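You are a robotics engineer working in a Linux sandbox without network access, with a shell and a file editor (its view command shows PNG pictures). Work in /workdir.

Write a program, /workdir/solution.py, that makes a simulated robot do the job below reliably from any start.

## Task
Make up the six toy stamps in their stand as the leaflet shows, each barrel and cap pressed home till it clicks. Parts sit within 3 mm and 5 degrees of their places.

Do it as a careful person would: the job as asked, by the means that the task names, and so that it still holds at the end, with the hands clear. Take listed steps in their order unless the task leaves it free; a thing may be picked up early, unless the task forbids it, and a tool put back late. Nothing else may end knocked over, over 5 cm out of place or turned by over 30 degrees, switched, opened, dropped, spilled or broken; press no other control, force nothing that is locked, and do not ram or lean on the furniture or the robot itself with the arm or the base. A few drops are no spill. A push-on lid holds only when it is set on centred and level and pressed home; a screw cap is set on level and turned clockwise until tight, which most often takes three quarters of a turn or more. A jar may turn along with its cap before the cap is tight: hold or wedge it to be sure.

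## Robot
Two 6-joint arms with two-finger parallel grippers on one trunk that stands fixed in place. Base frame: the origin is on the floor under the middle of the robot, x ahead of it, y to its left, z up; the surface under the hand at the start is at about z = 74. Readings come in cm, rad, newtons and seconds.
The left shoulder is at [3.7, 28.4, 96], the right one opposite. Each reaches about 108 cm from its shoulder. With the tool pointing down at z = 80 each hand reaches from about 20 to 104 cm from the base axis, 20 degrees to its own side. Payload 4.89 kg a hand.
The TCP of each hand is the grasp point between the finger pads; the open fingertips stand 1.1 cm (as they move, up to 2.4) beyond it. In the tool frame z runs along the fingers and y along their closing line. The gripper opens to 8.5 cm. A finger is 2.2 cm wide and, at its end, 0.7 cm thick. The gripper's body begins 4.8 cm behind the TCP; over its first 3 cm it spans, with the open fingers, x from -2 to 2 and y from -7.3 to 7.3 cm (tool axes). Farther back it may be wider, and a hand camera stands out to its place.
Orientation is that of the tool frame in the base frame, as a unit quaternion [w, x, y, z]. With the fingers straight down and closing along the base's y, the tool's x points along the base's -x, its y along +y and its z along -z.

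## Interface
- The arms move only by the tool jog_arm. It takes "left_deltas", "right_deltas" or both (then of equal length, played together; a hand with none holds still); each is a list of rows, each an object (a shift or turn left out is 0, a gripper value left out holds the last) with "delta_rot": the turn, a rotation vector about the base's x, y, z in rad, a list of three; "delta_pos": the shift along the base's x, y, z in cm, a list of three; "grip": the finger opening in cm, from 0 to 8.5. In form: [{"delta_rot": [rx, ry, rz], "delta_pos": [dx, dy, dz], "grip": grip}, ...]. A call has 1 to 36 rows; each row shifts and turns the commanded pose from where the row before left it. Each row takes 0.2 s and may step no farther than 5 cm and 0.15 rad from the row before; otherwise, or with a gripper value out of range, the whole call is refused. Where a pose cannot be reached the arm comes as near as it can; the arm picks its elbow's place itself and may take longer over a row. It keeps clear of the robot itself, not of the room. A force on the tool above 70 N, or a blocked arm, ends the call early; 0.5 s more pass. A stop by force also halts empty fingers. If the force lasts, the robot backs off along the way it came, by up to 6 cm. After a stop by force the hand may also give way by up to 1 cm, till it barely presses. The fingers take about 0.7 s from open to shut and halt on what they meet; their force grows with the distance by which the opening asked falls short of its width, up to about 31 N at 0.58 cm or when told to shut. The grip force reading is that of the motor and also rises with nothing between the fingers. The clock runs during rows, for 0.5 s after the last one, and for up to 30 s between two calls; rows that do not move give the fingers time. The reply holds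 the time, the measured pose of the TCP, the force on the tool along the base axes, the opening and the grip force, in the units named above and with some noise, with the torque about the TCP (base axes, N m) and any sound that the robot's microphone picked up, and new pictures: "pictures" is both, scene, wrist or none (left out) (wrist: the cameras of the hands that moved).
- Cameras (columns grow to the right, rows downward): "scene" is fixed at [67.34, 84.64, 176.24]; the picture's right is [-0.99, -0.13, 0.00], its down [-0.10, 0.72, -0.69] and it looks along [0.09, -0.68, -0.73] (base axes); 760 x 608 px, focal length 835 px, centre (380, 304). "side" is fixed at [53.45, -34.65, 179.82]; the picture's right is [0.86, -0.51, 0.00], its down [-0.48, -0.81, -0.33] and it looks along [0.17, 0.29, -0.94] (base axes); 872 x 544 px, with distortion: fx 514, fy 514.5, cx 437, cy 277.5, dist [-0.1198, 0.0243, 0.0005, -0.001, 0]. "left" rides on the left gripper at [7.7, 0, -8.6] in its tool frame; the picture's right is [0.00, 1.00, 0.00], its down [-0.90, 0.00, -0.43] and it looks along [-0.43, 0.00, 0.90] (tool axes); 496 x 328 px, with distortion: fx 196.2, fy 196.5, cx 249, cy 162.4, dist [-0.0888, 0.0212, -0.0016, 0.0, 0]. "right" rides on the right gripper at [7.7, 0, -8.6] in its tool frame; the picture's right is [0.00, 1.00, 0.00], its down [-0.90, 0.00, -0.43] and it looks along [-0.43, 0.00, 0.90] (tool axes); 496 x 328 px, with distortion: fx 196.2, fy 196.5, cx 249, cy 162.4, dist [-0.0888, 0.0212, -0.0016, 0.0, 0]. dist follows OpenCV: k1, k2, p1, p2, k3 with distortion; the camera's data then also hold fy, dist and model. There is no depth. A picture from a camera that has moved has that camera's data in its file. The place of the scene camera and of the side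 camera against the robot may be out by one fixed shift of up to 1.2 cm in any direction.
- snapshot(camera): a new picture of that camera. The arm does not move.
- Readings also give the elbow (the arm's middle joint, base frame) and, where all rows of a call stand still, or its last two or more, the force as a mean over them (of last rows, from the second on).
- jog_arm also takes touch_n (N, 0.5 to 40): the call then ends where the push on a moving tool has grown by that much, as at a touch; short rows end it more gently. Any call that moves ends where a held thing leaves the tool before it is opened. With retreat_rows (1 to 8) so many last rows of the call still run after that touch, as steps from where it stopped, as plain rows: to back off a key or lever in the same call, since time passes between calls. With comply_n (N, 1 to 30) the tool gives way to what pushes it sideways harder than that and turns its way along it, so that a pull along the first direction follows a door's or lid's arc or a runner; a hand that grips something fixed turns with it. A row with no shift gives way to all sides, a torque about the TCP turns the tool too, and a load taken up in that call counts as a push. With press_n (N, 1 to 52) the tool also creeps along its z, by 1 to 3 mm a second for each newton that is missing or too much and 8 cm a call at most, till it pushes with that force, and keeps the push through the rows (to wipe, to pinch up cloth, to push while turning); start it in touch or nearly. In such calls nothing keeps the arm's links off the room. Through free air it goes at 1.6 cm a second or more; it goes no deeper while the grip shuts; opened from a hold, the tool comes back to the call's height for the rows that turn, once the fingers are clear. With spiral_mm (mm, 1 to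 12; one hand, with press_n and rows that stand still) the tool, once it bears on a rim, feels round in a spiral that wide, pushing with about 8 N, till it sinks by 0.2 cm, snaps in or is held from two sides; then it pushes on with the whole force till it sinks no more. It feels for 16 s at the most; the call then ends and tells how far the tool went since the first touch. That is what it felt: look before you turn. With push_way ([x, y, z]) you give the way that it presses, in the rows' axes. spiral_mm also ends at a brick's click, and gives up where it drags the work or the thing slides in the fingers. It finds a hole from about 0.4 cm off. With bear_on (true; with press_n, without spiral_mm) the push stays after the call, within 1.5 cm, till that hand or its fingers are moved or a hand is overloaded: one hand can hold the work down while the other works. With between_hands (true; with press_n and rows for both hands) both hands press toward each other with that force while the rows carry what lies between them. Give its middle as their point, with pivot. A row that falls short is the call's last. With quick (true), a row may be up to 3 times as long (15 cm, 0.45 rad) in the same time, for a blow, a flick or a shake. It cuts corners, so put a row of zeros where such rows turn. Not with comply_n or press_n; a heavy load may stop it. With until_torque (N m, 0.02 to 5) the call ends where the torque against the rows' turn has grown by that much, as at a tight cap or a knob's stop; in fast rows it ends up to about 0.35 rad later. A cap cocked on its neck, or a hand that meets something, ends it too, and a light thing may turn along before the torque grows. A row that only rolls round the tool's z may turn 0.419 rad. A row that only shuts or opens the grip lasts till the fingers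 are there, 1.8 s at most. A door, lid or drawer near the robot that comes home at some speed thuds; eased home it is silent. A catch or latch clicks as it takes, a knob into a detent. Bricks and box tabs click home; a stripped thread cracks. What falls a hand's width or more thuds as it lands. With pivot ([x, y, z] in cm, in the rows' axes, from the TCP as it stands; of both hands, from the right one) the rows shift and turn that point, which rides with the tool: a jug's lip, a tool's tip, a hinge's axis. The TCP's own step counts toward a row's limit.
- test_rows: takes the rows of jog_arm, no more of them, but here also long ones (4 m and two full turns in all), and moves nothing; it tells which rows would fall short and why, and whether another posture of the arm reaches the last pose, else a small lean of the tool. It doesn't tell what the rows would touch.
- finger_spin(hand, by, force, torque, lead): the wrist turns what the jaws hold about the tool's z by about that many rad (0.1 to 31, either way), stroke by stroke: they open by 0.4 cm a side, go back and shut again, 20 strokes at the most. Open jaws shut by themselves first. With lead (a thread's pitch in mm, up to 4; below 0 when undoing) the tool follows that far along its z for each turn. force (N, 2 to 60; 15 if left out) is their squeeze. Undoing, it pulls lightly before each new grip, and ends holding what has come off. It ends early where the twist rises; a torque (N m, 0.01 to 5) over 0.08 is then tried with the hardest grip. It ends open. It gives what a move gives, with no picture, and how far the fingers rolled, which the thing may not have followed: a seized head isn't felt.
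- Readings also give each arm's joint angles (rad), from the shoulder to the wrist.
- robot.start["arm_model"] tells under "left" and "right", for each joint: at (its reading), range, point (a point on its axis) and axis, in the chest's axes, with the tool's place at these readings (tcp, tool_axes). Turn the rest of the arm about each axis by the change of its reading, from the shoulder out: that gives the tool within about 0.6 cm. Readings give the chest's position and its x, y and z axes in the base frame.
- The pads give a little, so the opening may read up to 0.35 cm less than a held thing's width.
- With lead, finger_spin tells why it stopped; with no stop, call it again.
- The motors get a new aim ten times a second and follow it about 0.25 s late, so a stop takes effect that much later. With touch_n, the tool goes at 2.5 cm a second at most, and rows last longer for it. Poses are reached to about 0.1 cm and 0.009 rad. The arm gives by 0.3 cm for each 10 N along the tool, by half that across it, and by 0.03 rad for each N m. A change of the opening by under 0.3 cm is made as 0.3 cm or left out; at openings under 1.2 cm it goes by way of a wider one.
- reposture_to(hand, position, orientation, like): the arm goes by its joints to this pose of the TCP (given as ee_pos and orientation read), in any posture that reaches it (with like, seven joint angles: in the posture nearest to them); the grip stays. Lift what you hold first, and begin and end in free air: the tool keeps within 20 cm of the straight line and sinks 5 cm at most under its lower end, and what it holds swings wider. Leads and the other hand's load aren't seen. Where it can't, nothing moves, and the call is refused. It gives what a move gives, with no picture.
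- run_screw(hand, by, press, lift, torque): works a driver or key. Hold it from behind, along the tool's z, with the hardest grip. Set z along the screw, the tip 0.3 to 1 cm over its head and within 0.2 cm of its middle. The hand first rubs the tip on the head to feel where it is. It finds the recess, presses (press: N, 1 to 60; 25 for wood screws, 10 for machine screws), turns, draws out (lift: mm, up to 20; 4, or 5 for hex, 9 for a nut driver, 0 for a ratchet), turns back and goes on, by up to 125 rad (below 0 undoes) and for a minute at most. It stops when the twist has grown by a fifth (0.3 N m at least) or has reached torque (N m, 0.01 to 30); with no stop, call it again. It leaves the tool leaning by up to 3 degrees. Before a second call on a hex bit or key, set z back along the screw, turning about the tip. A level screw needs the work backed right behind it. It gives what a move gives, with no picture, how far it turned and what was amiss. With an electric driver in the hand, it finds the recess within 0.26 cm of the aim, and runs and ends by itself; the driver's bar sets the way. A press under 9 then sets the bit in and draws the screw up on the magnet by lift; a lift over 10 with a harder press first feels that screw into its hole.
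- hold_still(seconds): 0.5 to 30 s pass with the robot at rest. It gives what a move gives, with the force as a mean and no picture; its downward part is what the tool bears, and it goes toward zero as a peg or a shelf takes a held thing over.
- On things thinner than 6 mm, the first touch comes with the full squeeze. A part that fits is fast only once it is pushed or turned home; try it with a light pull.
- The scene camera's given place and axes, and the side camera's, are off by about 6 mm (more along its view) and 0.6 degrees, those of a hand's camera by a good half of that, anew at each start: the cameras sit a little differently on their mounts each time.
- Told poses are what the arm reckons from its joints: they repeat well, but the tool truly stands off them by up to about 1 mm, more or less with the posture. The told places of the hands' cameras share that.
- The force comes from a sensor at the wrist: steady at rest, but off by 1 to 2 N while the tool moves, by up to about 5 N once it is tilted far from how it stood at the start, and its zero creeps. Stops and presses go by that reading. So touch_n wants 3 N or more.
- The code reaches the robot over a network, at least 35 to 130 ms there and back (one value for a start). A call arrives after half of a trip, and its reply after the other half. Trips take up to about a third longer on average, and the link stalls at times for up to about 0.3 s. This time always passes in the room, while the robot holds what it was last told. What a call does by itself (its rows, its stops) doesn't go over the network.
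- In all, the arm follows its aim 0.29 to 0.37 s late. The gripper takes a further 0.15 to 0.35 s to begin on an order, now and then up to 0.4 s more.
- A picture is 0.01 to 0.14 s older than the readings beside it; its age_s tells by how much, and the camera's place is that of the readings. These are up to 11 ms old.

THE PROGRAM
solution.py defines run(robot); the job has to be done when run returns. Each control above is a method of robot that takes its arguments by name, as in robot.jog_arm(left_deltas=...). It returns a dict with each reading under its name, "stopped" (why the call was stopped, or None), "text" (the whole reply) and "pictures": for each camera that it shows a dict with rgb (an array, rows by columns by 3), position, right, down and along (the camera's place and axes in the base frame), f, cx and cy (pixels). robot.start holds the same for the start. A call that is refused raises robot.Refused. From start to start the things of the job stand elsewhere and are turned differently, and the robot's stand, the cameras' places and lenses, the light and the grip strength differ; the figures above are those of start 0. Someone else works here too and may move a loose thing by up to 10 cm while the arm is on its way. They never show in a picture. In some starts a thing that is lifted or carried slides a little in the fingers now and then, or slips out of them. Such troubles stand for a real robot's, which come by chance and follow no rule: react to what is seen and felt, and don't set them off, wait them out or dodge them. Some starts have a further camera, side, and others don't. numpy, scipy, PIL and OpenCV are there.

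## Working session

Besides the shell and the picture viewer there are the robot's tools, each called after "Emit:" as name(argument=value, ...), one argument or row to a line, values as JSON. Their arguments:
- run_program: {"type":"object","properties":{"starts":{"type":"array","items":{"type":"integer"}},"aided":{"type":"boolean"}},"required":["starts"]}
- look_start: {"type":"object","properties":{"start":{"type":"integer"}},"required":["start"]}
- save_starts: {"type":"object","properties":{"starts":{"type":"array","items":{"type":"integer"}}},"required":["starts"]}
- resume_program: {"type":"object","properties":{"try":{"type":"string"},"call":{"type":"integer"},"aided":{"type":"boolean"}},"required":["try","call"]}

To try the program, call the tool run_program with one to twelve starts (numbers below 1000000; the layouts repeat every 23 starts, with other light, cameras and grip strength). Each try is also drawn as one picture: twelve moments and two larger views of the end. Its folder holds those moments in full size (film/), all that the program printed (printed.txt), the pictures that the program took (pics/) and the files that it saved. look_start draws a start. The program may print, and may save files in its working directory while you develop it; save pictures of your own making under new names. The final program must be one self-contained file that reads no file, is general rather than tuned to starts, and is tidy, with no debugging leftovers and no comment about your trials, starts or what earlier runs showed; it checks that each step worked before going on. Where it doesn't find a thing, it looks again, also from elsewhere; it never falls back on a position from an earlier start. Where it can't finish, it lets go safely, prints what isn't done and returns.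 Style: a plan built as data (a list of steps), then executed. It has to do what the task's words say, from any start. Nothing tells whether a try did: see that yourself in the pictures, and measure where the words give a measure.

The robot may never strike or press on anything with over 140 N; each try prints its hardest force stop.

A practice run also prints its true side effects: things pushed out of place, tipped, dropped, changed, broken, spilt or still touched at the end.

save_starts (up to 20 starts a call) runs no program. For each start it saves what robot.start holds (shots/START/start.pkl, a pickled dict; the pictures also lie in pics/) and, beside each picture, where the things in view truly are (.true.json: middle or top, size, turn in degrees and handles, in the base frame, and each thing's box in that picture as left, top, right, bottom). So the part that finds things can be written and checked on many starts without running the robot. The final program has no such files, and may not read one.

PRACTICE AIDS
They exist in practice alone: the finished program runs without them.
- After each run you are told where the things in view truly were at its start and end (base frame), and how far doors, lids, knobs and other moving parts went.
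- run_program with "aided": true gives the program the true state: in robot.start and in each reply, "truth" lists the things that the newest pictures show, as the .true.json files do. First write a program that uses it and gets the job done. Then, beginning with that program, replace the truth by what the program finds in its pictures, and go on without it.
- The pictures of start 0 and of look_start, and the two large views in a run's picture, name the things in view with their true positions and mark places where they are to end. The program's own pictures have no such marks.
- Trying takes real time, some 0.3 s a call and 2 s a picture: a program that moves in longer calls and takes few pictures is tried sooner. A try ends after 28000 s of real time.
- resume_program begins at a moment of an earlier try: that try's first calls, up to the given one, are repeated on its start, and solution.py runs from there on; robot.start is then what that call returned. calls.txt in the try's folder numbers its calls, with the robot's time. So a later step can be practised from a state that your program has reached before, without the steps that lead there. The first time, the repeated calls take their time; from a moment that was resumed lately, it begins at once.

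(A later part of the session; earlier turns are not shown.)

```bash
cd /workdir; ls; ls src dev runs; wc -l src/*.py; cat src/a_base.py src/b_view.py
```

```text
dev
pics
runs
shots
solution.py
src
start0
v
dev:
cal.pkl
cal2.pkl
caps.pkl
collect.py
colstat.py
exp1.py
id0.pkl
id1.pkl
labels.pkl
load.py
mini.py
old_shape.py
rec.py
t_cal.py
t_cl.py
t_id.py
t_id2.py
t_lab.py
t_lab2.py
t_lab3.py
t_shape.py
util.py

runs:
003_start0
004_start0
005_start1
005_start11
005_start12
005_start16
005_start18
005_start2
005_start20
005_start21
005_start22
005_start5
005_start6
005_start8
006_start0
007_start0
008_start0
009_start0
010_start0

src:
a_base.py
b_view.py
c_shape.py
d_label.py
e_world.py
f_arm.py
  176 src/a_base.py
  175 src/b_view.py
  142 src/c_shape.py
   72 src/d_label.py
  245 src/e_world.py
  163 src/f_arm.py
  973 total
"""Make up six toy stamps in their stand, in the order of the leaflet.

Lengths are in cm, angles in degrees unless a name says otherwise, and poses are 4 x 4 matrices.
A part's own frame has its origin in the middle and z along the axis, upward in the finished stamp.
"""
from collections import Counter, namedtuple
from copy import copy
from dataclasses import dataclass

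import cv2
import numpy as np
from scipy.spatial.transform import Rotation

# ----------------------------------------------------------------------------- the job

KINDS = ("cup", "barrel", "cap")
BACK_ROW, FRONT_ROW = ("red", "orange", "yellow"), ("green", "blue", "purple")
PLAN = [(kind, colour) for row in (BACK_ROW, FRONT_ROW) for kind in KINDS for colour in row]

TABLE_Z, MAT_Z, STAND_Z = 74.0, 74.6, 77.3
MAT_HALF, STAND_HALF = np.array([15.5, 35.0]), np.array([6.2, 9.5])
HOLE_PITCH, HOLE_DEPTH = 6.15, 0.7
HOLES = {colour: np.array([x * HOLE_PITCH / 2, (1 - i) * HOLE_PITCH, -HOLE_DEPTH])
         for x, row in ((1, BACK_ROW), (-1, FRONT_ROW)) for i, colour in enumerate(row)}
HOME = {"cup": 0.9, "barrel": 2.95, "cap": 5.1}  # height of each part's middle above its hole's floor
HUES = {"red": 1, "orange": 23, "yellow": 46, "green": 129, "blue": 221, "purple": 268}
WOOD_HUE = 32


class Trouble(Exception):
    """A step did not work; the message says what was seen or felt."""


# ----------------------------------------------------------------------------- geometry

X, Y, Z = np.eye(3)
LOCKED = 1e-3  # the spread of a fitted parameter that is not to change


def norm(v):
    return np.linalg.norm(v, axis=-1)


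def unit(v):
    return v / np.maximum(norm(v), 1e-9)[..., None]


def dot(a, b):
    return np.sum(a * b, axis=-1)


def angle(a, b):
    return np.degrees(np.arccos(np.clip(dot(unit(a), unit(b)), -1, 1)))


def ramp(value, low, high):
    return np.clip((value - low) / (high - low), 0, 1)


def frame(x, y, z, origin):
    """Poses from their axes and origins, which may be stacked."""
    top = np.stack(np.broadcast_arrays(x, y, z, origin), axis=-1)
    return np.concatenate([top, np.broadcast_to([0, 0, 0, 1.0], top.shape[:-2] + (1, 4))], axis=-2)


def shift(vector):
    return frame(X, Y, Z, np.asarray(vector, float))


def turn(axis, degrees):
    radians = np.radians(degrees)[..., None]
    return frame(*(v * np.cos(radians) + np.cross(axis, v) * np.sin(radians) + axis * dot(axis, v) * (1 - np.cos(radians))
                   for v in (X, Y, Z)), np.zeros(3))


def nudge(pose, change):
    """The pose shifted by change[:3] and turned about its own origin by the rotation vector change[3:]."""
    moved = pose.copy()
    moved[:3, :3] = cv2.Rodrigues(np.radians(change[3:]))[0] @ pose[:3, :3]
    moved[:3, 3] += change[:3]
    return moved


def swing(pose, axis):
    """The pose turned about its origin, by the shortest way, till its z lies along the axis."""
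    return nudge(pose, np.r_[0, 0, 0, unit(np.cross(pose[:3, 2], axis)) * angle(pose[:3, 2], axis)])


def inv(pose):
    return np.linalg.inv(pose)


def place_of(pose):
    return pose[..., :3, 3]


def axis_of(pose):
    return pose[..., :3, 2]


def carry(pose, points):
    return points @ np.swapaxes(pose[..., :3, :3], -1, -2) + pose[..., None, :3, 3]


def heading(vector):
    return np.degrees(np.arctan2(vector[..., 1], vector[..., 0]))


def wrap(degrees, period=360):
    return (degrees + period / 2) % period - period / 2


def rotation_between(start, end):
    """The rotation vector, in radians, that turns one pose into another."""
    return Rotation.from_matrix(end[..., :3, :3] @ np.swapaxes(start[..., :3, :3], -1, -2)).as_rotvec()


def box_distance(points, half):
    """Signed distance from a box about the origin."""
    excess = np.abs(points) - half
    return norm(np.maximum(excess, 0)) + np.minimum(excess.max(-1), 0)


def outside(pose, half, points):
    """Signed distance, seen from above, of points from the rectangle at this pose."""
    return box_distance((points[..., :2] - pose[:2, 3]) @ pose[:2, :2], half)


def circle(count):
    a = (np.arange(count) + 0.5) * 2 * np.pi / count
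    return np.stack([np.cos(a), np.sin(a), 0 * a], axis=1)


def lattice(*axes):
    return np.stack(np.meshgrid(*axes, indexing="ij"), axis=-1)


def box_skin(low, high, spacing):
    """Points that cover the faces of a box."""
    points = lattice(*(np.linspace(a, b, int((b - a) / spacing) + 2) for a, b in zip(low, high))).reshape(-1, 3)
    return points[((points == low) | (points == high)).any(1)]


def disc(radius):
    """A round structuring element, its radius in cells."""
    steps = np.arange(-int(radius), int(radius) + 1)
    return (norm(lattice(steps, steps)) <= radius).astype(np.uint8)


# ----------------------------------------------------------------------------- the hand

MOUNT = frame(Y, unit(np.array([-0.903, 0, -0.43])), unit(np.array([-0.43, 0, 0.903])), np.array([7.7, 0, -8.6]))
PAD_HALF, WIDE_OPEN = 1.1, 8.5
WORKSPACE = shift([80, 0, MAT_Z])  # the middle of what both hands reach


def tip_reach(opening):
    """How far the fingertips stand beyond the TCP; they swing on links as the hand shuts."""
    return np.sqrt(5.75 ** 2 - (opening / 2 - 0.55) ** 2) - 3.3


def finger_boxes(opening):
    """Pads, finger bones, knuckles and linkage as (low corner, high corner) in the tool's frame."""
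    gap, tip = opening / 2, tip_reach(opening)
    side = [((-PAD_HALF, gap, tip - 3.8), (PAD_HALF, gap + 0.75, tip)),
            ((-0.8, gap, tip - 4.4), (0.8, gap + 1.4, tip - 1.9)),
            ((-1.0, gap, tip - 6.6), (1.0, gap + 3.6, tip - 4.1)),
            ((-2.0, 0, -10.5), (2.0, 7.3, -4.8))]
    return side + [((a[0], -b[1], a[2]), (b[0], -a[1], b[2])) for a, b in side]


BODY_BOXES = [((-3.8, -3.8, -21.0), (3.8, 3.8, -10.0)),
              ((3.8, -1.3, -12.3), (9.6, 1.3, -8.2)),
              ((-5.9, -1.9, -12.8), (-3.5, 1.9, -8.5))]


# ----------------------------------------------------------------------------- pictures

class View:
    """One picture of a hand's camera, balanced so that the mat is a grey of brightness 1."""

    def __init__(self, picture, tool, opening, mount, mat, last_grey):
        self.tool, self.pose = tool, tool @ mount
        self.lens = np.array([[picture["f"], 0, picture["cx"]],
                              [0, picture.get("fy", picture["f"]), picture["cy"]], [0, 0, 1]])
        self.dist = np.array(picture.get("dist", np.zeros(5)), float)
        self.rgb = cv2.GaussianBlur(picture["rgb"].astype(np.float32), (0, 0), 0.6)
        self.open = np.pad(np.ones(np.subtract(self.rgb.shape[:2], 6), np.float32), 3)
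        self.open = self.behind([carry(tool, box_skin(*box, 1.5)) for box in finger_boxes(opening)]).open
        self.grey = self.mat_grey(mat, last_grey)
        self.rgb /= self.grey
        red, green, blue = cv2.split(self.rgb)
        self.tones = cv2.merge([red - green, (red + green) / 2 - blue, 0.3 * green])
        self.hue, self.sat, self.value = cv2.split(cv2.cvtColor(self.rgb, cv2.COLOR_RGB2HSV))
        self.maps = {}

    def behind(self, solids):
        """The same view with the pixels shut that these solids, given as clouds of points, cover."""
        view = copy(self)
        view.open = self.open.copy()
        for points in solids:
            points = carry(inv(self.pose), points)
            points = points[points[:, 2] > 0.4 * norm(points)]
            if len(points) > 2:
                hull = cv2.convexHull(self.pixels(points).round().astype(np.int32))
                cv2.fillConvexPoly(view.open, hull, 0)
                cv2.polylines(view.open, [hull], True, 0, 3)
        return view

    def mat_grey(self, mat, last_grey):
        """The commonest colour among the cooler pixels where the mat lies."""
        rows, columns = self.open.shape
        pixels = np.mgrid[0:columns:4, 0:rows:4].reshape(2, -1).T
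        on_mat = outside(WORKSPACE if mat is None else mat, MAT_HALF, self.on_level(pixels, MAT_Z)) < 0
        u, v = pixels[self.shows(pixels) & on_mat].T
        if len(u) < 600 and last_grey is not None:
            return last_grey
        logs = np.log(self.rgb[v, u] + 1)
        coolness = logs[:, 2] - logs[:, 0]
        low, high = np.percentile(coolness, [55, 88])
        centre = np.median(logs[(coolness >= low) & (coolness <= high)], axis=0)
        for _ in range(6):
            off = logs - centre
            weight = np.exp(-(off.mean(1) / 0.3) ** 2 - off.var(1) / 0.05 ** 2) + 1e-9
            centre = weight @ logs / weight.sum()
        return np.exp(centre).astype(np.float32)

    def likeness(self, name):
        """How much each pixel looks like the named paint, or like wood, mat, white and so on."""
        if name not in self.maps:
            if name == "bright":
                found = self.value
            elif name == "white":
                found = ramp(self.rgb.min(2), 1.0, 1.35) * ramp(self.sat, 0.35, 0.2)
            elif name == "mat":
                found = ramp(self.sat, 0.22, 0.12) * ramp(self.value, 0.45, 0.6) * ramp(self.value, 1.7, 1.4)
            elif name == "pale":
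                found = ramp(self.sat, 0.26, 0.18) * ramp(self.value, 0.5, 0.7)
            elif name == "ground":
                found = np.maximum(self.likeness("mat"), self.likeness("wood") * ramp(self.value, 0.7, 0.9))
            elif name == "wood":
                found = ramp(np.abs(self.hue - WOOD_HUE), 14, 8) * ramp(self.sat, 0.15, 0.3) * ramp(self.sat, 0.7, 0.55)
            else:
                off = np.abs(wrap(self.hue - HUES[name]))
                found = ramp(self.sat * self.value, 0.08, 0.2) * ramp(self.sat, 0.15, 0.3)
                if name in ("orange", "yellow"):
                    apart = (self.hue - WOOD_HUE) * np.sign(HUES[name] - WOOD_HUE)
                    found *= ramp(off, 14, 9) * ramp(apart / 8 + (self.sat - 0.45) / 0.25, 0.6, 1.1)
                else:
                    found *= ramp(off, 13, 8) if name == "red" else ramp(off, 26, 16)
            self.maps[name] = found.astype(np.float32)
        return self.maps[name]

    def pixels(self, points):
        """Pixels of points given in the camera's frame; those far outside the picture are pushed off it."""
        x, y = np.moveaxis(points[..., :2] / np.maximum(points[..., 2:], 1e-3), -1, 0)
        r = np.minimum(x * x + y * y, 4)
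        k1, k2, p1, p2, k3 = self.dist
        gain = 1 + r * (k1 + r * (k2 + r * k3))
        cross = np.clip(x * y, -4, 4)
        u = x * gain + 2 * p1 * cross + p2 * (r + 2 * np.minimum(x * x, 4))
        v = y * gain + 2 * p2 * cross + p1 * (r + 2 * np.minimum(y * y, 4))
        return np.clip(np.stack([u, v], axis=-1), -9, 9) * self.lens.diagonal()[:2] + self.lens[:2, 2]

    def project(self, points):
        return self.pixels((points - place_of(self.pose)) @ self.pose[:3, :3])

    def range_to(self, point):
        return norm(point - place_of(self.pose))

    def rays(self, pixels):
        """Directions, in the camera's frame, through the pixels."""
        flat = cv2.undistortPointsIter(np.reshape(pixels, (-1, 1, 2)).astype(float), self.lens, self.dist,
                                       None, None, (cv2.TERM_CRITERIA_COUNT, 15, 0))[:, 0]
        return unit(np.c_[flat, np.ones(len(flat))])

    def on_level(self, pixels, z):
        rays = self.rays(pixels) @ self.pose[:3, :3].T
        return place_of(self.pose) + rays * (z - self.pose[2, 3]) / np.minimum(rays[:, 2:], -1e-3)

    @staticmethod
    def read(image, pixels):
        """Values of the image at a list or a grid of pixels, and zero outside it."""
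        grid = np.asarray(pixels, np.float32).reshape(len(pixels), -1, 2)
        values = cv2.remap(image, grid[..., 0], grid[..., 1], cv2.INTER_LINEAR)
        return values.reshape(np.shape(pixels)[:-1] + image.shape[2:])

    def shows(self, pixels):
        """Which pixels lie in the picture and are not covered."""
        return self.read(self.open, pixels) > 0.5


def find_edges(view, pixels, normals, gates, reach):
    """Search each normal for the edge where the gate's likeness falls; gives offsets and weights."""
    steps = np.arange(-reach - 2, reach + 2.1, 0.5)
    line = pixels[:, None] + normals[:, None] * steps[:, None]
    tones = view.read(view.tones, line)
    likeness = np.zeros(line.shape[:2])
    for name in set(gates):
        likeness[gates == name] = view.read(view.likeness(name), line[gates == name])
    slope = norm(tones[:, 5:-3] - tones[:, 3:-5])
    fall = np.clip(likeness[:, :-8] - likeness[:, 8:], 0, 1)
    offsets = steps[4:-4]
    peak = (slope[:, 1:-1] >= slope[:, :-2]) & (slope[:, 1:-1] >= slope[:, 2:])
    merit = (slope * fall * np.exp(-0.5 * (offsets / reach) ** 2))[:, 1:-1] * peak
    rows, best = np.arange(len(pixels)), merit.argmax(1) + 1
    before, top, after = (slope[rows, best + i] for i in (-1, 0, 1))
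    between = np.clip((after - before) / np.maximum(4 * top - 2 * before - 2 * after, 1e-6), -1, 1)
    weights = ramp(fall[rows, best], 0.15, 0.6) * ramp(top, 0.02, 0.12) * (merit.max(1) > 0)
    return offsets[best] + 0.5 * between, weights


def align(views, edges_of, placing, spread, reaches):
    """Fit parameters so that a model's edges lie on the pictures' edges.

    placing(x, view) gives the model's pose in that camera's frame, edges_of(view, that pose) its edge points,
    their normals in the picture and their gates. Each parameter is drawn to zero as its spread says.
    Gives the parameters and the share of the edge points that found their edge.
    """
    x, share = np.zeros(len(spread)), 0.0
    for reach in reaches:
        slopes, errors, weights = [], [], []
        for view in views:
            pose = placing(x, view)
            points, normals, gates = edges_of(view, pose)
            if len(points):
                pixels = view.pixels(carry(pose, points))
                offsets, found = find_edges(view, pixels, normals, gates, reach)
                nudged = np.stack([placing(x + d, view) for d in 0.01 * np.eye(len(x))])
                slopes.append(dot(view.pixels(carry(nudged, points)) - pixels, normals).T / 0.01)
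                errors.append(offsets)
                weights.append(found)
        if not errors:
            return x, 0.0
        slopes, errors, weights = np.concatenate(slopes), np.concatenate(errors), np.concatenate(weights)
        step, prior = np.zeros(len(x)), np.diag(1 / np.square(spread))
        for scale in np.array([1, 0.5, 0.25, 0.2]) * reach:
            trust = weights / (1 + ((errors - slopes @ step) / scale) ** 2) ** 2
            step = np.linalg.solve(slopes.T * trust @ slopes + prior, slopes.T * trust @ errors - prior @ x)
        x = x + step
        share = np.mean((np.abs(errors - slopes @ step) < 0.9) & (weights > 0.2))
    return x, share


def edge_normals(view, pose, points, tangents):
    """Pixels of model points and the picture's normals to their tangents."""
    pixels = view.pixels(carry(pose, points))
    along = unit(view.pixels(carry(pose, points + 0.01 * tangents)) - pixels)
    return pixels, along[:, ::-1] * [1, -1]
```

```bash
cd /workdir; cat src/c_shape.py src/d_label.py
```

```text
# ----------------------------------------------------------------------------- the shapes of the parts

# What a ray may meet; where two of these border, the edge belongs to the later one.
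NOTHING, INK, FLOOR, LABEL, WHITE, SHADED, PAINT, SUNK = range(8)


class Shape:
    """A solid of revolution about z. Its profile lists (radius, z, surface up to the next point)."""

    def __init__(self, *profile):
        self.r, self.z, self.surface = np.array(profile, float).T
        self.radius, self.half = self.r.max(), self.z.max()
        steps = np.arange(0, len(profile) - 1, 0.125)
        radii, heights = (np.interp(steps, np.arange(len(profile)), v) for v in (self.r, self.z))
        self.skin = (circle(44)[:, None] * radii[:, None] + Z * heights[:, None]).reshape(-1, 3)
        self.hull = (circle(16)[:, None] * self.r[:, None] + Z * self.z[:, None]).reshape(-1, 3)

    def cast(self, eye, rays):
        """The surface that each ray from the eye meets first."""
        r0, z0, dr, dz = self.r[:-1], self.z[:-1], np.diff(self.r), np.diff(self.z)
        flat = dz == 0
        slope = dr / np.where(flat, 1, dz)
        across, rise = rays[:, :2], rays[:, 2:]
        at_eye = r0 + slope * (eye[2] - z0)
        a = dot(across, across)[:, None] - (slope * rise) ** 2
        b = (across @ eye[:2])[:, None] - at_eye * slope * rise
        c = eye[:2] @ eye[:2] - at_eye ** 2
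        with np.errstate(invalid="ignore", divide="ignore"):
            t = np.where(flat, (z0 - eye[2]) / rise, (-b - np.sign(dz) * np.sqrt(b * b - a * c)) / a)
            radius = np.hypot(eye[0] + t * across[:, :1], eye[1] + t * across[:, 1:])
            part = np.where(flat, (radius - r0) / dr, (eye[2] + t * rise - z0) / dz)
        t = np.where((part >= 0) & (part <= 1) & (t > 0), t, np.inf)
        return np.where(np.isfinite(t.min(1)), self.surface[t.argmin(1)], NOTHING).astype(int)

    def seen_along(self, pose, rays):
        """The surface seen along each ray, with pose and rays in the camera's frame."""
        return self.cast(place_of(inv(pose)), rays @ pose[:3, :3])

    def edges(self, view, pose, colour):
        """Points where one surface is seen to end against another, their normals and their gates."""
        eye, ring = place_of(inv(pose)), circle(56)
        points = [ring * r + Z * z for r, z in zip(self.r, self.z) if r > 0]
        tangents = [np.cross(Z, ring)] * len(points)
        for r0, z0, dr, dz in zip(self.r, self.z, np.diff(self.r), np.diff(self.z)):
            cosine = (r0 + dr / dz * (eye[2] - z0)) / norm(eye[:2]) if dz > 0.3 else 1
            for side in (-1, 1) if abs(cosine) < 1 else ():
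                out = turn(Z, heading(eye) + side * np.degrees(np.arccos(cosine)))[:3, 0]
                part = np.arange(0.1, dz - 0.05, 0.15)[:, None] / dz
                points.append(out * (r0 + part * dr) + Z * (z0 + part * dz))
                tangents.append(np.tile(out * dr + Z * dz, (len(part), 1)))
        points = np.concatenate(points)
        pixels, normals = edge_normals(view, pose, points, np.concatenate(tangents))
        behind, ahead = (self.seen_along(pose, view.rays(pixels + side * normals)) for side in (-0.15, 0.15))
        inner, outer = np.maximum(ahead, behind), np.minimum(ahead, behind)
        gates = np.where(inner == WHITE, "white", np.where(outer == SHADED, "bright", colour))
        keep = (inner != outer) & ((inner == PAINT) | (inner == WHITE)) & view.shows(pixels)
        return points[keep], np.where((ahead > behind)[:, None], -normals, normals)[keep], gates[keep]


SHAPES = {
    "cup": Shape((0, -0.9, PAINT), (1.6, -0.9, PAINT), (1.65, -0.82, PAINT), (1.65, 0.82, PAINT), (1.6, 0.88, PAINT),
                 (1.33, 0.88, SHADED), (1.33, -0.65, FLOOR), (0, -0.65, FLOOR)),
    "barrel": Shape((0, -2.25, INK), (1.08, -2.25, WHITE), (1.16, -2.25, WHITE), (1.3, -2.1, WHITE),
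                    (1.3, -1.13, PAINT), (1.65, -1.13, PAINT), (1.5, 1.43, PAINT), (1.14, 1.43, PAINT),
                    (1.14, 2.15, PAINT), (1.04, 2.25, PAINT), (0, 2.25, PAINT)),
    "cap": Shape((0, 0.3, FLOOR), (1.2, 0.3, SHADED), (1.2, -0.69, PAINT), (1.5, -0.69, PAINT), (1.5, 0.63, PAINT),
                 (1.44, 0.69, PAINT), (1.08, 0.69, LABEL), (0, 0.69, LABEL)),
}

# A stamp as it stands in its hole once the named part is on, from the hole's floor.
IN_HOLE = ((0, 0, SUNK), (1.65, 0, SUNK), (1.65, 0.8, PAINT))
STACKS = {
    "cup": Shape(*IN_HOLE, (1.65, 1.72, PAINT), (1.6, 1.78, PAINT), (1.33, 1.78, SHADED), (1.33, 0.25, FLOOR),
                 (0, 0.25, FLOOR)),
    "barrel": Shape(*IN_HOLE, (1.65, 1.8, PAINT), (1.5, 4.38, PAINT), (1.14, 4.38, PAINT), (1.14, 5.1, PAINT),
                    (1.04, 5.2, PAINT), (0, 5.2, PAINT)),
    "cap": Shape(*IN_HOLE, (1.65, 1.8, PAINT), (1.5, 4.4, PAINT), (1.5, 5.73, PAINT), (1.44, 5.79, PAINT),
                 (1.08, 5.79, LABEL), (0, 5.79, LABEL)),
}


def fit_shape(views, shape, colour, pose, spread, reaches=(5, 3, 2, 2), axes=np.eye(4)):
    """Refine a pose; spread says how far it may shift along and turn about the given axes."""
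    local = inv(axes) @ pose
    x, share = align(views, lambda view, at: shape.edges(view, at, colour),
                     lambda x, view: inv(view.pose) @ axes @ nudge(local, x), spread, reaches)
    return axes @ nudge(local, x), share


def outline(half, gate, outward=1):
    """The edge model of a slab's top, without the sides on which its flanks show."""
    def edges(view, pose):
        eye, points, outs = place_of(inv(pose)), [], []
        for out, depth, length in ((X, *half), (-X, *half), (Y, *half[::-1]), (-Y, *half[::-1])):
            if eye @ out < depth - 0.3 or outward < 0:
                along = np.linspace(1.3 - length, length - 1.3, 50)[:, None]
                points.append(out * depth + np.cross(Z, out) * along)
                outs.append(np.tile(out, (len(along), 1)))
        points, outs = np.concatenate(points), np.concatenate(outs)
        pixels, normals = edge_normals(view, pose, points, np.cross(Z, outs))
        normals *= outward * np.sign(dot(normals, view.pixels(carry(pose, points + 0.01 * outs)) - pixels))[:, None]
        keep = view.shows(pixels)
        return points[keep], normals[keep], np.full(keep.sum(), gate)
    return edges


STAND_EDGES, MAT_EDGES = outline(STAND_HALF, "wood"), outline(MAT_HALF, "wood", -1)


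class Patch:
    """The pixels round a spot of paint, against which a solid's look is scored."""

    def __init__(self, view, colour, point):
        steps = np.linspace(-3.6, 3.6, 37)
        right = unit(np.cross(view.pose[:3, 1], point - place_of(view.pose)))
        down = unit(np.cross(point - place_of(view.pose), right))
        pixels = view.project(point + lattice(steps, steps) @ np.stack([down, right]))
        paint, shown = view.read(view.likeness(colour), pixels), view.shows(pixels)
        _, blobs = cv2.connectedComponents(cv2.dilate((paint * shown > 0.3).astype(np.uint8), disc(1)))
        own = paint * np.isin(blobs, np.setdiff1d(blobs[12:25, 12:25], 0))
        filled = cv2.morphologyEx(np.pad(own, 7), cv2.MORPH_CLOSE, disc(6.2))[7:-7, 7:-7]
        self.view, self.whole = view, shown[7:30, 7:30].mean()
        self.rays, self.paint, self.filled = view.rays(pixels[shown]), paint[shown], filled[shown]
        self.white = (view.read(view.likeness("white"), pixels) * (1 - paint))[shown]

    def match(self, shape, pose):
        """How well the solid explains the patch, and the level shift that would bring it onto the paint."""
        seen = shape.seen_along(inv(self.view.pose) @ pose, self.rays)
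        body, label, die = np.isin(seen, (PAINT, SHADED, FLOOR, LABEL)), seen == LABEL, seen == WHITE
        filled = np.where(die, self.paint, self.filled) * ~np.isin(seen, (INK, SUNK))
        if (body & ~label).sum() < 10 or filled.sum() < 1:
            return 0.0, np.zeros(3)
        score = filled[body].sum() / (body.sum() + filled[~body].sum()) - self.white[body & ~label].mean()
        if label.sum() > 15:
            score -= 0.2 * ramp(self.paint[label].mean(), 0.8, 0.95) + 0.2 * ramp(self.white[label].mean(), 0.1, 0)
        if die.sum() > 15:
            score -= 0.1 * ramp(self.white[die].mean(), 0.25, 0)
        aims = np.stack([body @ self.rays, filled @ self.rays]) @ self.view.pose[:3, :3].T
        spots = aims * (pose[2, 3] - self.view.pose[2, 3]) / np.minimum(aims[:, 2:], -1e-3)
        return score, spots[1] - spots[0]


# ----------------------------------------------------------------------------- the pictures on the caps

# Each picture says where it has ink. Points are complex, the real axis is up and the imaginary one is left.
LABEL_RADIUS, LABEL_Z = 1.08, 0.69


def folded(p, count):
    """The point turned and mirrored into the half sector beside the real axis."""
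    return np.abs(p) * np.exp(1j * np.radians(np.abs(wrap(np.angle(p, deg=True), 360 / count))))


def heart(p):
    p = folded(p, 1)
    return (np.abs(p - (0.28 + 0.36j)) < 0.39) | (p.real < 0.28) & (p.imag < np.minimum(0.72 + p.real, 0.68))


def sun(p):
    p = folded(p, 10)
    return (np.abs(p) < 0.35) | (np.abs(p.real - 0.68) < 0.16) & (p.imag < 0.06)


def star(p):
    p = folded(p, 5)
    return p.imag < 0.37 * (0.81 - p.real)


def flower(p):
    return (np.abs(folded(p, 5) - 0.47) < 0.3) & (np.abs(p) > 0.27) | (np.abs(p) < 0.15)


def moon(p):
    return (np.abs(p) < 0.745) & (np.abs(p - (0.174 - 0.364j)) > 0.67)


def smiley(p):
    ring, eyes = np.abs(np.abs(p) - 0.75) < 0.05, np.abs(folded(p, 1) - (0.22 + 0.25j)) < 0.11
    return ring | eyes | (np.abs(np.abs(p) - 0.41) < 0.06) & (p.real < -0.12)


PICTURES = {"red": (heart, 1), "orange": (sun, 10), "yellow": (star, 5),
            "green": (flower, 5), "blue": (moon, 1), "purple": (smiley, 1)}


def symmetry(kind, colour):
    """In how many turns about its axis a part looks the same; a plain round part counts as 30."""
    return PICTURES[colour][1] if kind == "cap" else 30


def read_label(view, colour, pose):
    """The cap's pose turned so that its x points to the top of its picture, and how well the picture matched."""
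    steps = np.linspace(-1.6, 1.6, 161)
    flat = lattice(steps, steps) @ [1, 1j]
    polar = np.arange(0.1, 0.96, 0.05)[:, None] * np.exp(1j * np.radians(np.arange(360)))

    def rings(image, centres):
        """The image's detail, free of shading and glare, on rings round each centre, at unit power."""
        detail = image - cv2.GaussianBlur(image, (0, 0), 11)
        index = (polar + centres.reshape(-1, 1, 1) - flat[0, 0]) / (steps[1] - steps[0])
        values = View.read(detail, np.stack([index.imag, index.real], axis=-1)) * np.sqrt(np.abs(polar))
        return np.fft.rfft(values / np.sqrt((values ** 2).sum((1, 2), keepdims=True) + 1e-9))
    drawn = (PICTURES[colour][0](flat) | (np.abs(flat) > LABEL_RADIUS)).astype(np.float32)
    rgb = view.read(view.rgb, view.project(carry(pose, lattice(steps, steps, [LABEL_Z])[:, :, 0])))
    ink, wanted = 0.5 * rgb.max(2) - rgb.min(2), rings(cv2.GaussianBlur(drawn, (0, 0), 4), np.zeros(1))
    centre = 0
    for step in (0.04, 0.01):
        centres = centre + step * (lattice(np.arange(-3, 4), np.arange(-3, 4)) @ [1, 1j]).ravel()
        scores = np.fft.irfft((rings(ink, centres) * wanted.conj()).sum(1))
        best, degrees = np.unravel_index(scores.argmax(), scores.shape)
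        centre = centres[best]
    return pose @ turn(Z, degrees), scores.max()
```

```bash
cd /workdir; cat src/e_world.py
```

```text
# ----------------------------------------------------------------------------- what is on the table

CELL = 0.25
CORNER = np.array([40.0, -85.0])
SPOTS = CORNER + CELL * lattice(np.arange(360), np.arange(600))  # the cells of the table's maps
COARSE = SPOTS[::2, ::2]


def cells(points):
    index = np.clip(np.rint((points[..., :2] - CORNER) / CELL).astype(int), 0, np.subtract(SPOTS.shape[:2], 1))
    return index[..., 0], index[..., 1]


def from_above(views, z, name):
    """The named likeness on a level, for each view, with NaN where the view doesn't show it."""
    points = np.dstack([COARSE, np.full(COARSE.shape[:2], z)])
    maps = []
    for view in views:
        pixels = view.project(points)
        maps.append(np.where(view.shows(pixels), view.read(view.likeness(name), pixels), np.nan))
    return np.ma.masked_invalid(maps)


def find_slab(views, half, z, top, ground):
    """The pose of the rectangle that looks like `top` inside and like `ground` outside, and its contrast."""
    contrast = (from_above(views, z, top) - from_above(views, z, ground)).mean(0).filled(0).astype(np.float32)
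    steps = np.arange(-42, 42.1, 2 * CELL)
    found = []
    for yaw in range(-90, 90, 3):
        distance = outside(turn(Z, yaw), half, lattice(steps, steps))
        inner, outer = (distance < 0) & (distance > -4), (distance > 0.7) & (distance < 3.5)
        kernel = (inner / inner.sum() - outer / outer.sum()).astype(np.float32)
        scores = cv2.filter2D(contrast, -1, kernel, borderType=cv2.BORDER_CONSTANT)
        found.append((scores.max(), yaw, *COARSE[np.unravel_index(scores.argmax(), scores.shape)]))
    score, yaw, x, y = max(found)
    return shift([x, y, z]) @ turn(Z, yaw), score


def fit_slab(views, edges, pose, spread, reaches):
    """Refine where a slab lies and how it is turned."""
    def moved(x):
        return nudge(pose, [x[0], x[1], 0, 0, 0, x[2]])
    x, share = align(views, edges, lambda x, view: inv(view.pose) @ moved(x), spread, reaches)
    return moved(x), share


def calibrate(views, stand):
    """How a camera truly sits on its hand, and where that hand finds the stand, from views all round it."""
    def solution(x):
        return MOUNT @ nudge(np.eye(4), x[:6]), nudge(stand, [x[6], x[7], 0, 0, 0, x[8]])

    def placing(x, view):
        mount, pose = solution(x)
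        return inv(view.tool @ mount) @ pose
    x, share = align(views, STAND_EDGES, placing, [0.5, 0.5, 0.5, 1, 1, 1, 2, 2, 5], [10, 8, 5, 3, 2, 2])
    return *solution(x), share


def resting(kind, stance, yaw=0.0):
    """A part's pose on the level z = 0: stance 0 is upright, 90 on its side and 180 upside down."""
    pose = turn(Z, yaw) @ turn(Y, stance + 3.4 * (kind == "barrel" and stance == 90))
    return shift(-Z * carry(pose, SHAPES[kind].skin)[:, 2].min()) @ pose


USUAL_STANCE = {"cup": 0, "barrel": 90, "cap": 0}
RESTS = {kind: [(stance, resting(kind, stance, yaw)) for stance in (0, 90, 180)
                for yaw in (range(0, 360, 24) if stance == 90 else [0])] for kind in KINDS}


@dataclass(eq=False)
class Thing:
    """A loose part as last seen; `guesses` holds a score and a pose for each kind that it might be."""
    colour: str
    guesses: dict
    view: View = None
    clarity: float = 0.0

    @property
    def kind(self):
        return max(self.guesses, key=lambda kind: self.guesses[kind][0])

    @property
    def score(self):
        return self.guesses[self.kind][0]

    @property
    def pose(self):
        return self.guesses[self.kind][1]


def recognise(patch, colour, foot, kinds, spread):
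    """For each kind, the pose resting near the foot point that best explains the patch, with its score."""
    guesses = {}
    for kind in kinds:
        shape, rough, fitted = SHAPES[kind], {}, []
        for stance, rest in RESTS[kind]:
            pose = shift(foot) @ rest
            pose = shift(patch.match(shape, pose)[1]) @ pose
            score = patch.match(shape, pose)[0]
            if score > rough.get(stance, (0,))[0]:
                rough[stance] = score, pose
        for stance, (score, pose) in rough.items():
            if score > max(best for best, _ in rough.values()) - 0.2:
                pose, share = fit_shape([patch.view], shape, colour, pose, spread, (4, 2, 2))
                oddness = 0.08 * (stance != USUAL_STANCE[kind])
                fitted.append((0.7 * patch.match(shape, pose)[0] + 0.3 * share - oddness, pose))
        if fitted:
            guesses[kind] = max(fitted, key=lambda guess: guess[0])
    return guesses


def paint_spots(view, z):
    """Colour and place of each part's worth of paint on this level that has mat or table round it."""
    def smooth(values, kernel):
        sums = [cv2.filter2D(v.astype(np.float32), -1, kernel / kernel.sum()) for v in (values.filled(0), ~values.mask)]
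        return sums[0] / np.maximum(sums[1], 0.1)
    ring = (disc(9.9) - np.pad(disc(6.9), 3)).astype(np.float32)
    ground = smooth(from_above([view], z, "ground")[0], ring)
    for colour in HUES:
        seen = from_above([view], z, colour)[0]
        paint = cv2.morphologyEx(seen.filled(0).astype(np.float32), cv2.MORPH_CLOSE, disc(2.4))
        paint = cv2.GaussianBlur(paint, (0, 0), 2.2)
        peaks = (paint > 0.25 + smooth(seen, ring)) & (paint >= cv2.dilate(paint, disc(5.2))) & (ground > 0.2)
        yield from ((colour, np.r_[spot, z]) for spot in COARSE[peaks])


MARGINS = (0.25, 0.6, 1.25)  # how far sideways the three height maps stand off from things
TRAY_TOP, LEAFLET_SLOPE = TABLE_Z + 10, 1.75


class World:
    """The mat, the stand with what is built in it, the loose parts, and what else is in the way."""

    def __init__(self):
        self.mat = self.stand = None
        self.fixed = np.full(SPOTS.shape[:2], TABLE_Z, np.float32)
        self.things = []
        self.built = {colour: 0 for colour in HUES}  # how many parts of each stamp are in the stand
        self.play = {colour: np.zeros(3) for colour in HUES}  # where each stamp stands within its hole

    def map_fixed(self, views):
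        """Heights of table, mat and stand, of the leaflet that leans behind the mat and of the tray beside it."""
        heights = np.where(outside(self.mat, MAT_HALF, SPOTS) < 0, MAT_Z, TABLE_Z)
        heights[outside(self.stand, STAND_HALF, SPOTS) < 0] = STAND_Z
        pale = from_above(views, TABLE_Z, "pale").mean(0).filled(0).astype(np.float32)
        pale = cv2.resize(pale, None, fx=2, fy=2) > 0.5
        x, y = np.moveaxis((SPOTS - self.mat[:2, 3]) @ self.mat[:2, :2], -1, 0) / MAT_HALF[:, None, None]

        def filled(zone):
            """The convex outline of the largest pale area in the zone, small things left out."""
            mask = cv2.morphologyEx((pale & zone).astype(np.uint8), cv2.MORPH_CLOSE, disc(10))
            blobs = cv2.findContours(cv2.morphologyEx(mask, cv2.MORPH_OPEN, disc(7)), cv2.RETR_EXTERNAL,
                                     cv2.CHAIN_APPROX_SIMPLE)[0]
            hulls = [cv2.convexHull(blob) for blob in sorted(blobs, key=cv2.contourArea)[-1:]]
            return cv2.drawContours(np.zeros_like(mask), hulls, -1, 1, -1)
        leaflet = np.maximum.accumulate(filled((x > 1.08) & (x < 2.1) & (np.abs(y) < 1.05)), axis=0)
        heights += LEAFLET_SLOPE * CELL * np.cumsum(leaflet, axis=0) + 0.5 * leaflet
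        for side in (-1, 1):
            tray = cv2.dilate(filled((side * y > 1.15) & (x > -1.1) & (x < 2.1)), disc(2))
            heights = np.maximum(heights, tray * TRAY_TOP)
        self.fixed = heights.astype(np.float32)

    def floor(self, point):
        """Height of what a part would rest on there."""
        slabs = ((self.stand, STAND_HALF), (self.mat, MAT_HALF))
        return next((pose[2, 3] for pose, half in slabs if outside(pose, half, point) < 0), TABLE_Z)

    def uneven(self, point):
        """Whether a part there might lie across an edge or a hole."""
        return abs(outside(self.mat, MAT_HALF, point)) < 2.4 or outside(self.stand, STAND_HALF, point) < 2.0

    def seat(self, colour, stand=None):
        """The pose of a stamp's foot in its hole."""
        return (self.stand if stand is None else stand) @ shift(HOLES[colour] + self.play[colour])

    def solids(self, without=()):
        """Shape and pose of the loose parts and the stamps, without the given things and colours of stamps."""
        return ([(SHAPES[thing.kind], thing.pose) for thing in self.things if thing not in without]
                + [(STACKS[KINDS[count - 1]], self.seat(colour)) for colour, count in self.built.items()
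                   if count and colour not in without])

    def relief(self, without=()):
        """Maps of the top height of everything, one for each margin."""
        heights = self.fixed.copy()
        for shape, pose in self.solids(without):
            points = carry(pose, shape.skin)
            np.maximum.at(heights, cells(points), points[:, 2])
        return np.stack([cv2.dilate(heights, disc(margin / CELL + 0.2)) for margin in MARGINS])

    def sight(self, view, point, without=()):
        """The view with all shut that may hide what is at the point."""
        nearer = [carry(pose, shape.hull) for shape, pose in self.solids(without)]
        nearer = [hull for hull in nearer if view.range_to(hull).min() < view.range_to(point) - 1.5]
        if outside(self.stand, STAND_HALF, point) > 0:
            block = carry(self.stand, box_skin([*-STAND_HALF, MAT_Z - STAND_Z], [*STAND_HALF, 0], 2))
            line = np.linspace(point, place_of(view.pose), 40)
            if (outside(self.stand, STAND_HALF, line[line[:, 2] < STAND_Z + 1.5]) < 0.5).any():
                nearer.append(block)
        return view.behind(nearer)

    def without_stand_paint(self, view):
        """The view with the stamps and the coloured name on the stand's front shut."""
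        covers = [carry(pose, shape.hull * [1.15, 1.15, 1.04]) for shape, pose in self.solids(self.things)]
        if place_of(inv(self.stand) @ view.pose)[0] < -STAND_HALF[0]:
            front = box_skin([-STAND_HALF[0] - 0.1, -8.5, -2.6], [-STAND_HALF[0], 8.5, -0.1], 2)
            covers.append(carry(self.stand, front))
        return view.behind(covers)

    def update(self, view, afresh=None):
        """Bring the loose parts up to date with a view; those of the colour `afresh` are all judged anew."""
        open_view, eye = self.without_stand_paint(view), place_of(view.pose)

        def in_range(point):
            return view.range_to(point) < 45 and angle(point - eye, -Z) < 56
        for thing in [thing for thing in self.things if in_range(place_of(thing.pose))]:
            sight = self.sight(open_view, place_of(thing.pose), [thing])
            pixels = view.project(carry(thing.pose, SHAPES[thing.kind].hull * 0.85))
            if sight.shows(pixels).mean() > 0.8 and view.read(view.likeness(thing.colour), pixels).mean() < 0.1:
                self.things.remove(thing)
        for colour, point in paint_spots(open_view, MAT_Z + 1.2):
            on_stand = point + (eye - point) * (STAND_Z - MAT_Z) / (eye[2] - point[2])
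            point = on_stand if outside(self.stand, STAND_HALF, on_stand) < 0 else point
            if in_range(point) and self.built[colour] < len(KINDS):
                self.note(view, open_view, colour, point, colour == afresh)

    def note(self, view, open_view, colour, point, afresh):
        """Take in the paint seen at a point, unless a thing there is known from a better view."""
        ray = unit(point - place_of(view.pose))
        known = [thing for thing in self.things
                 if thing.colour == colour and norm(np.cross(place_of(thing.pose) - point, ray)) < 1.8]
        patch = Patch(self.sight(open_view, point, known), colour, point)
        clarity = patch.whole ** 6 / view.range_to(point)
        for thing in known:
            still_there = patch.whole < 0.8 or patch.match(SHAPES[thing.kind], thing.pose)[0] > 0.6
            if still_there and clarity < thing.clarity * (0.5 if afresh else 1.25):
                return
        spread = [0.5, 0.5, 0.1, 4, 4, 15] if self.uneven(point) else [0.5, 0.5, LOCKED, LOCKED, LOCKED, 15]
        guesses = recognise(patch, colour, [*point[:2], self.floor(point)], KINDS[self.built[colour]:], spread)
        new = Thing(colour, guesses, view, clarity)
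        if guesses and new.score > 0.33:
            clash = [thing for thing in self.things if norm((place_of(thing.pose) - place_of(new.pose))[:2]) < 2.2]
            if all(thing.colour == colour or thing.score < new.score for thing in clash):
                self.things = [thing for thing in self.things if thing not in known + clash] + [new]
```

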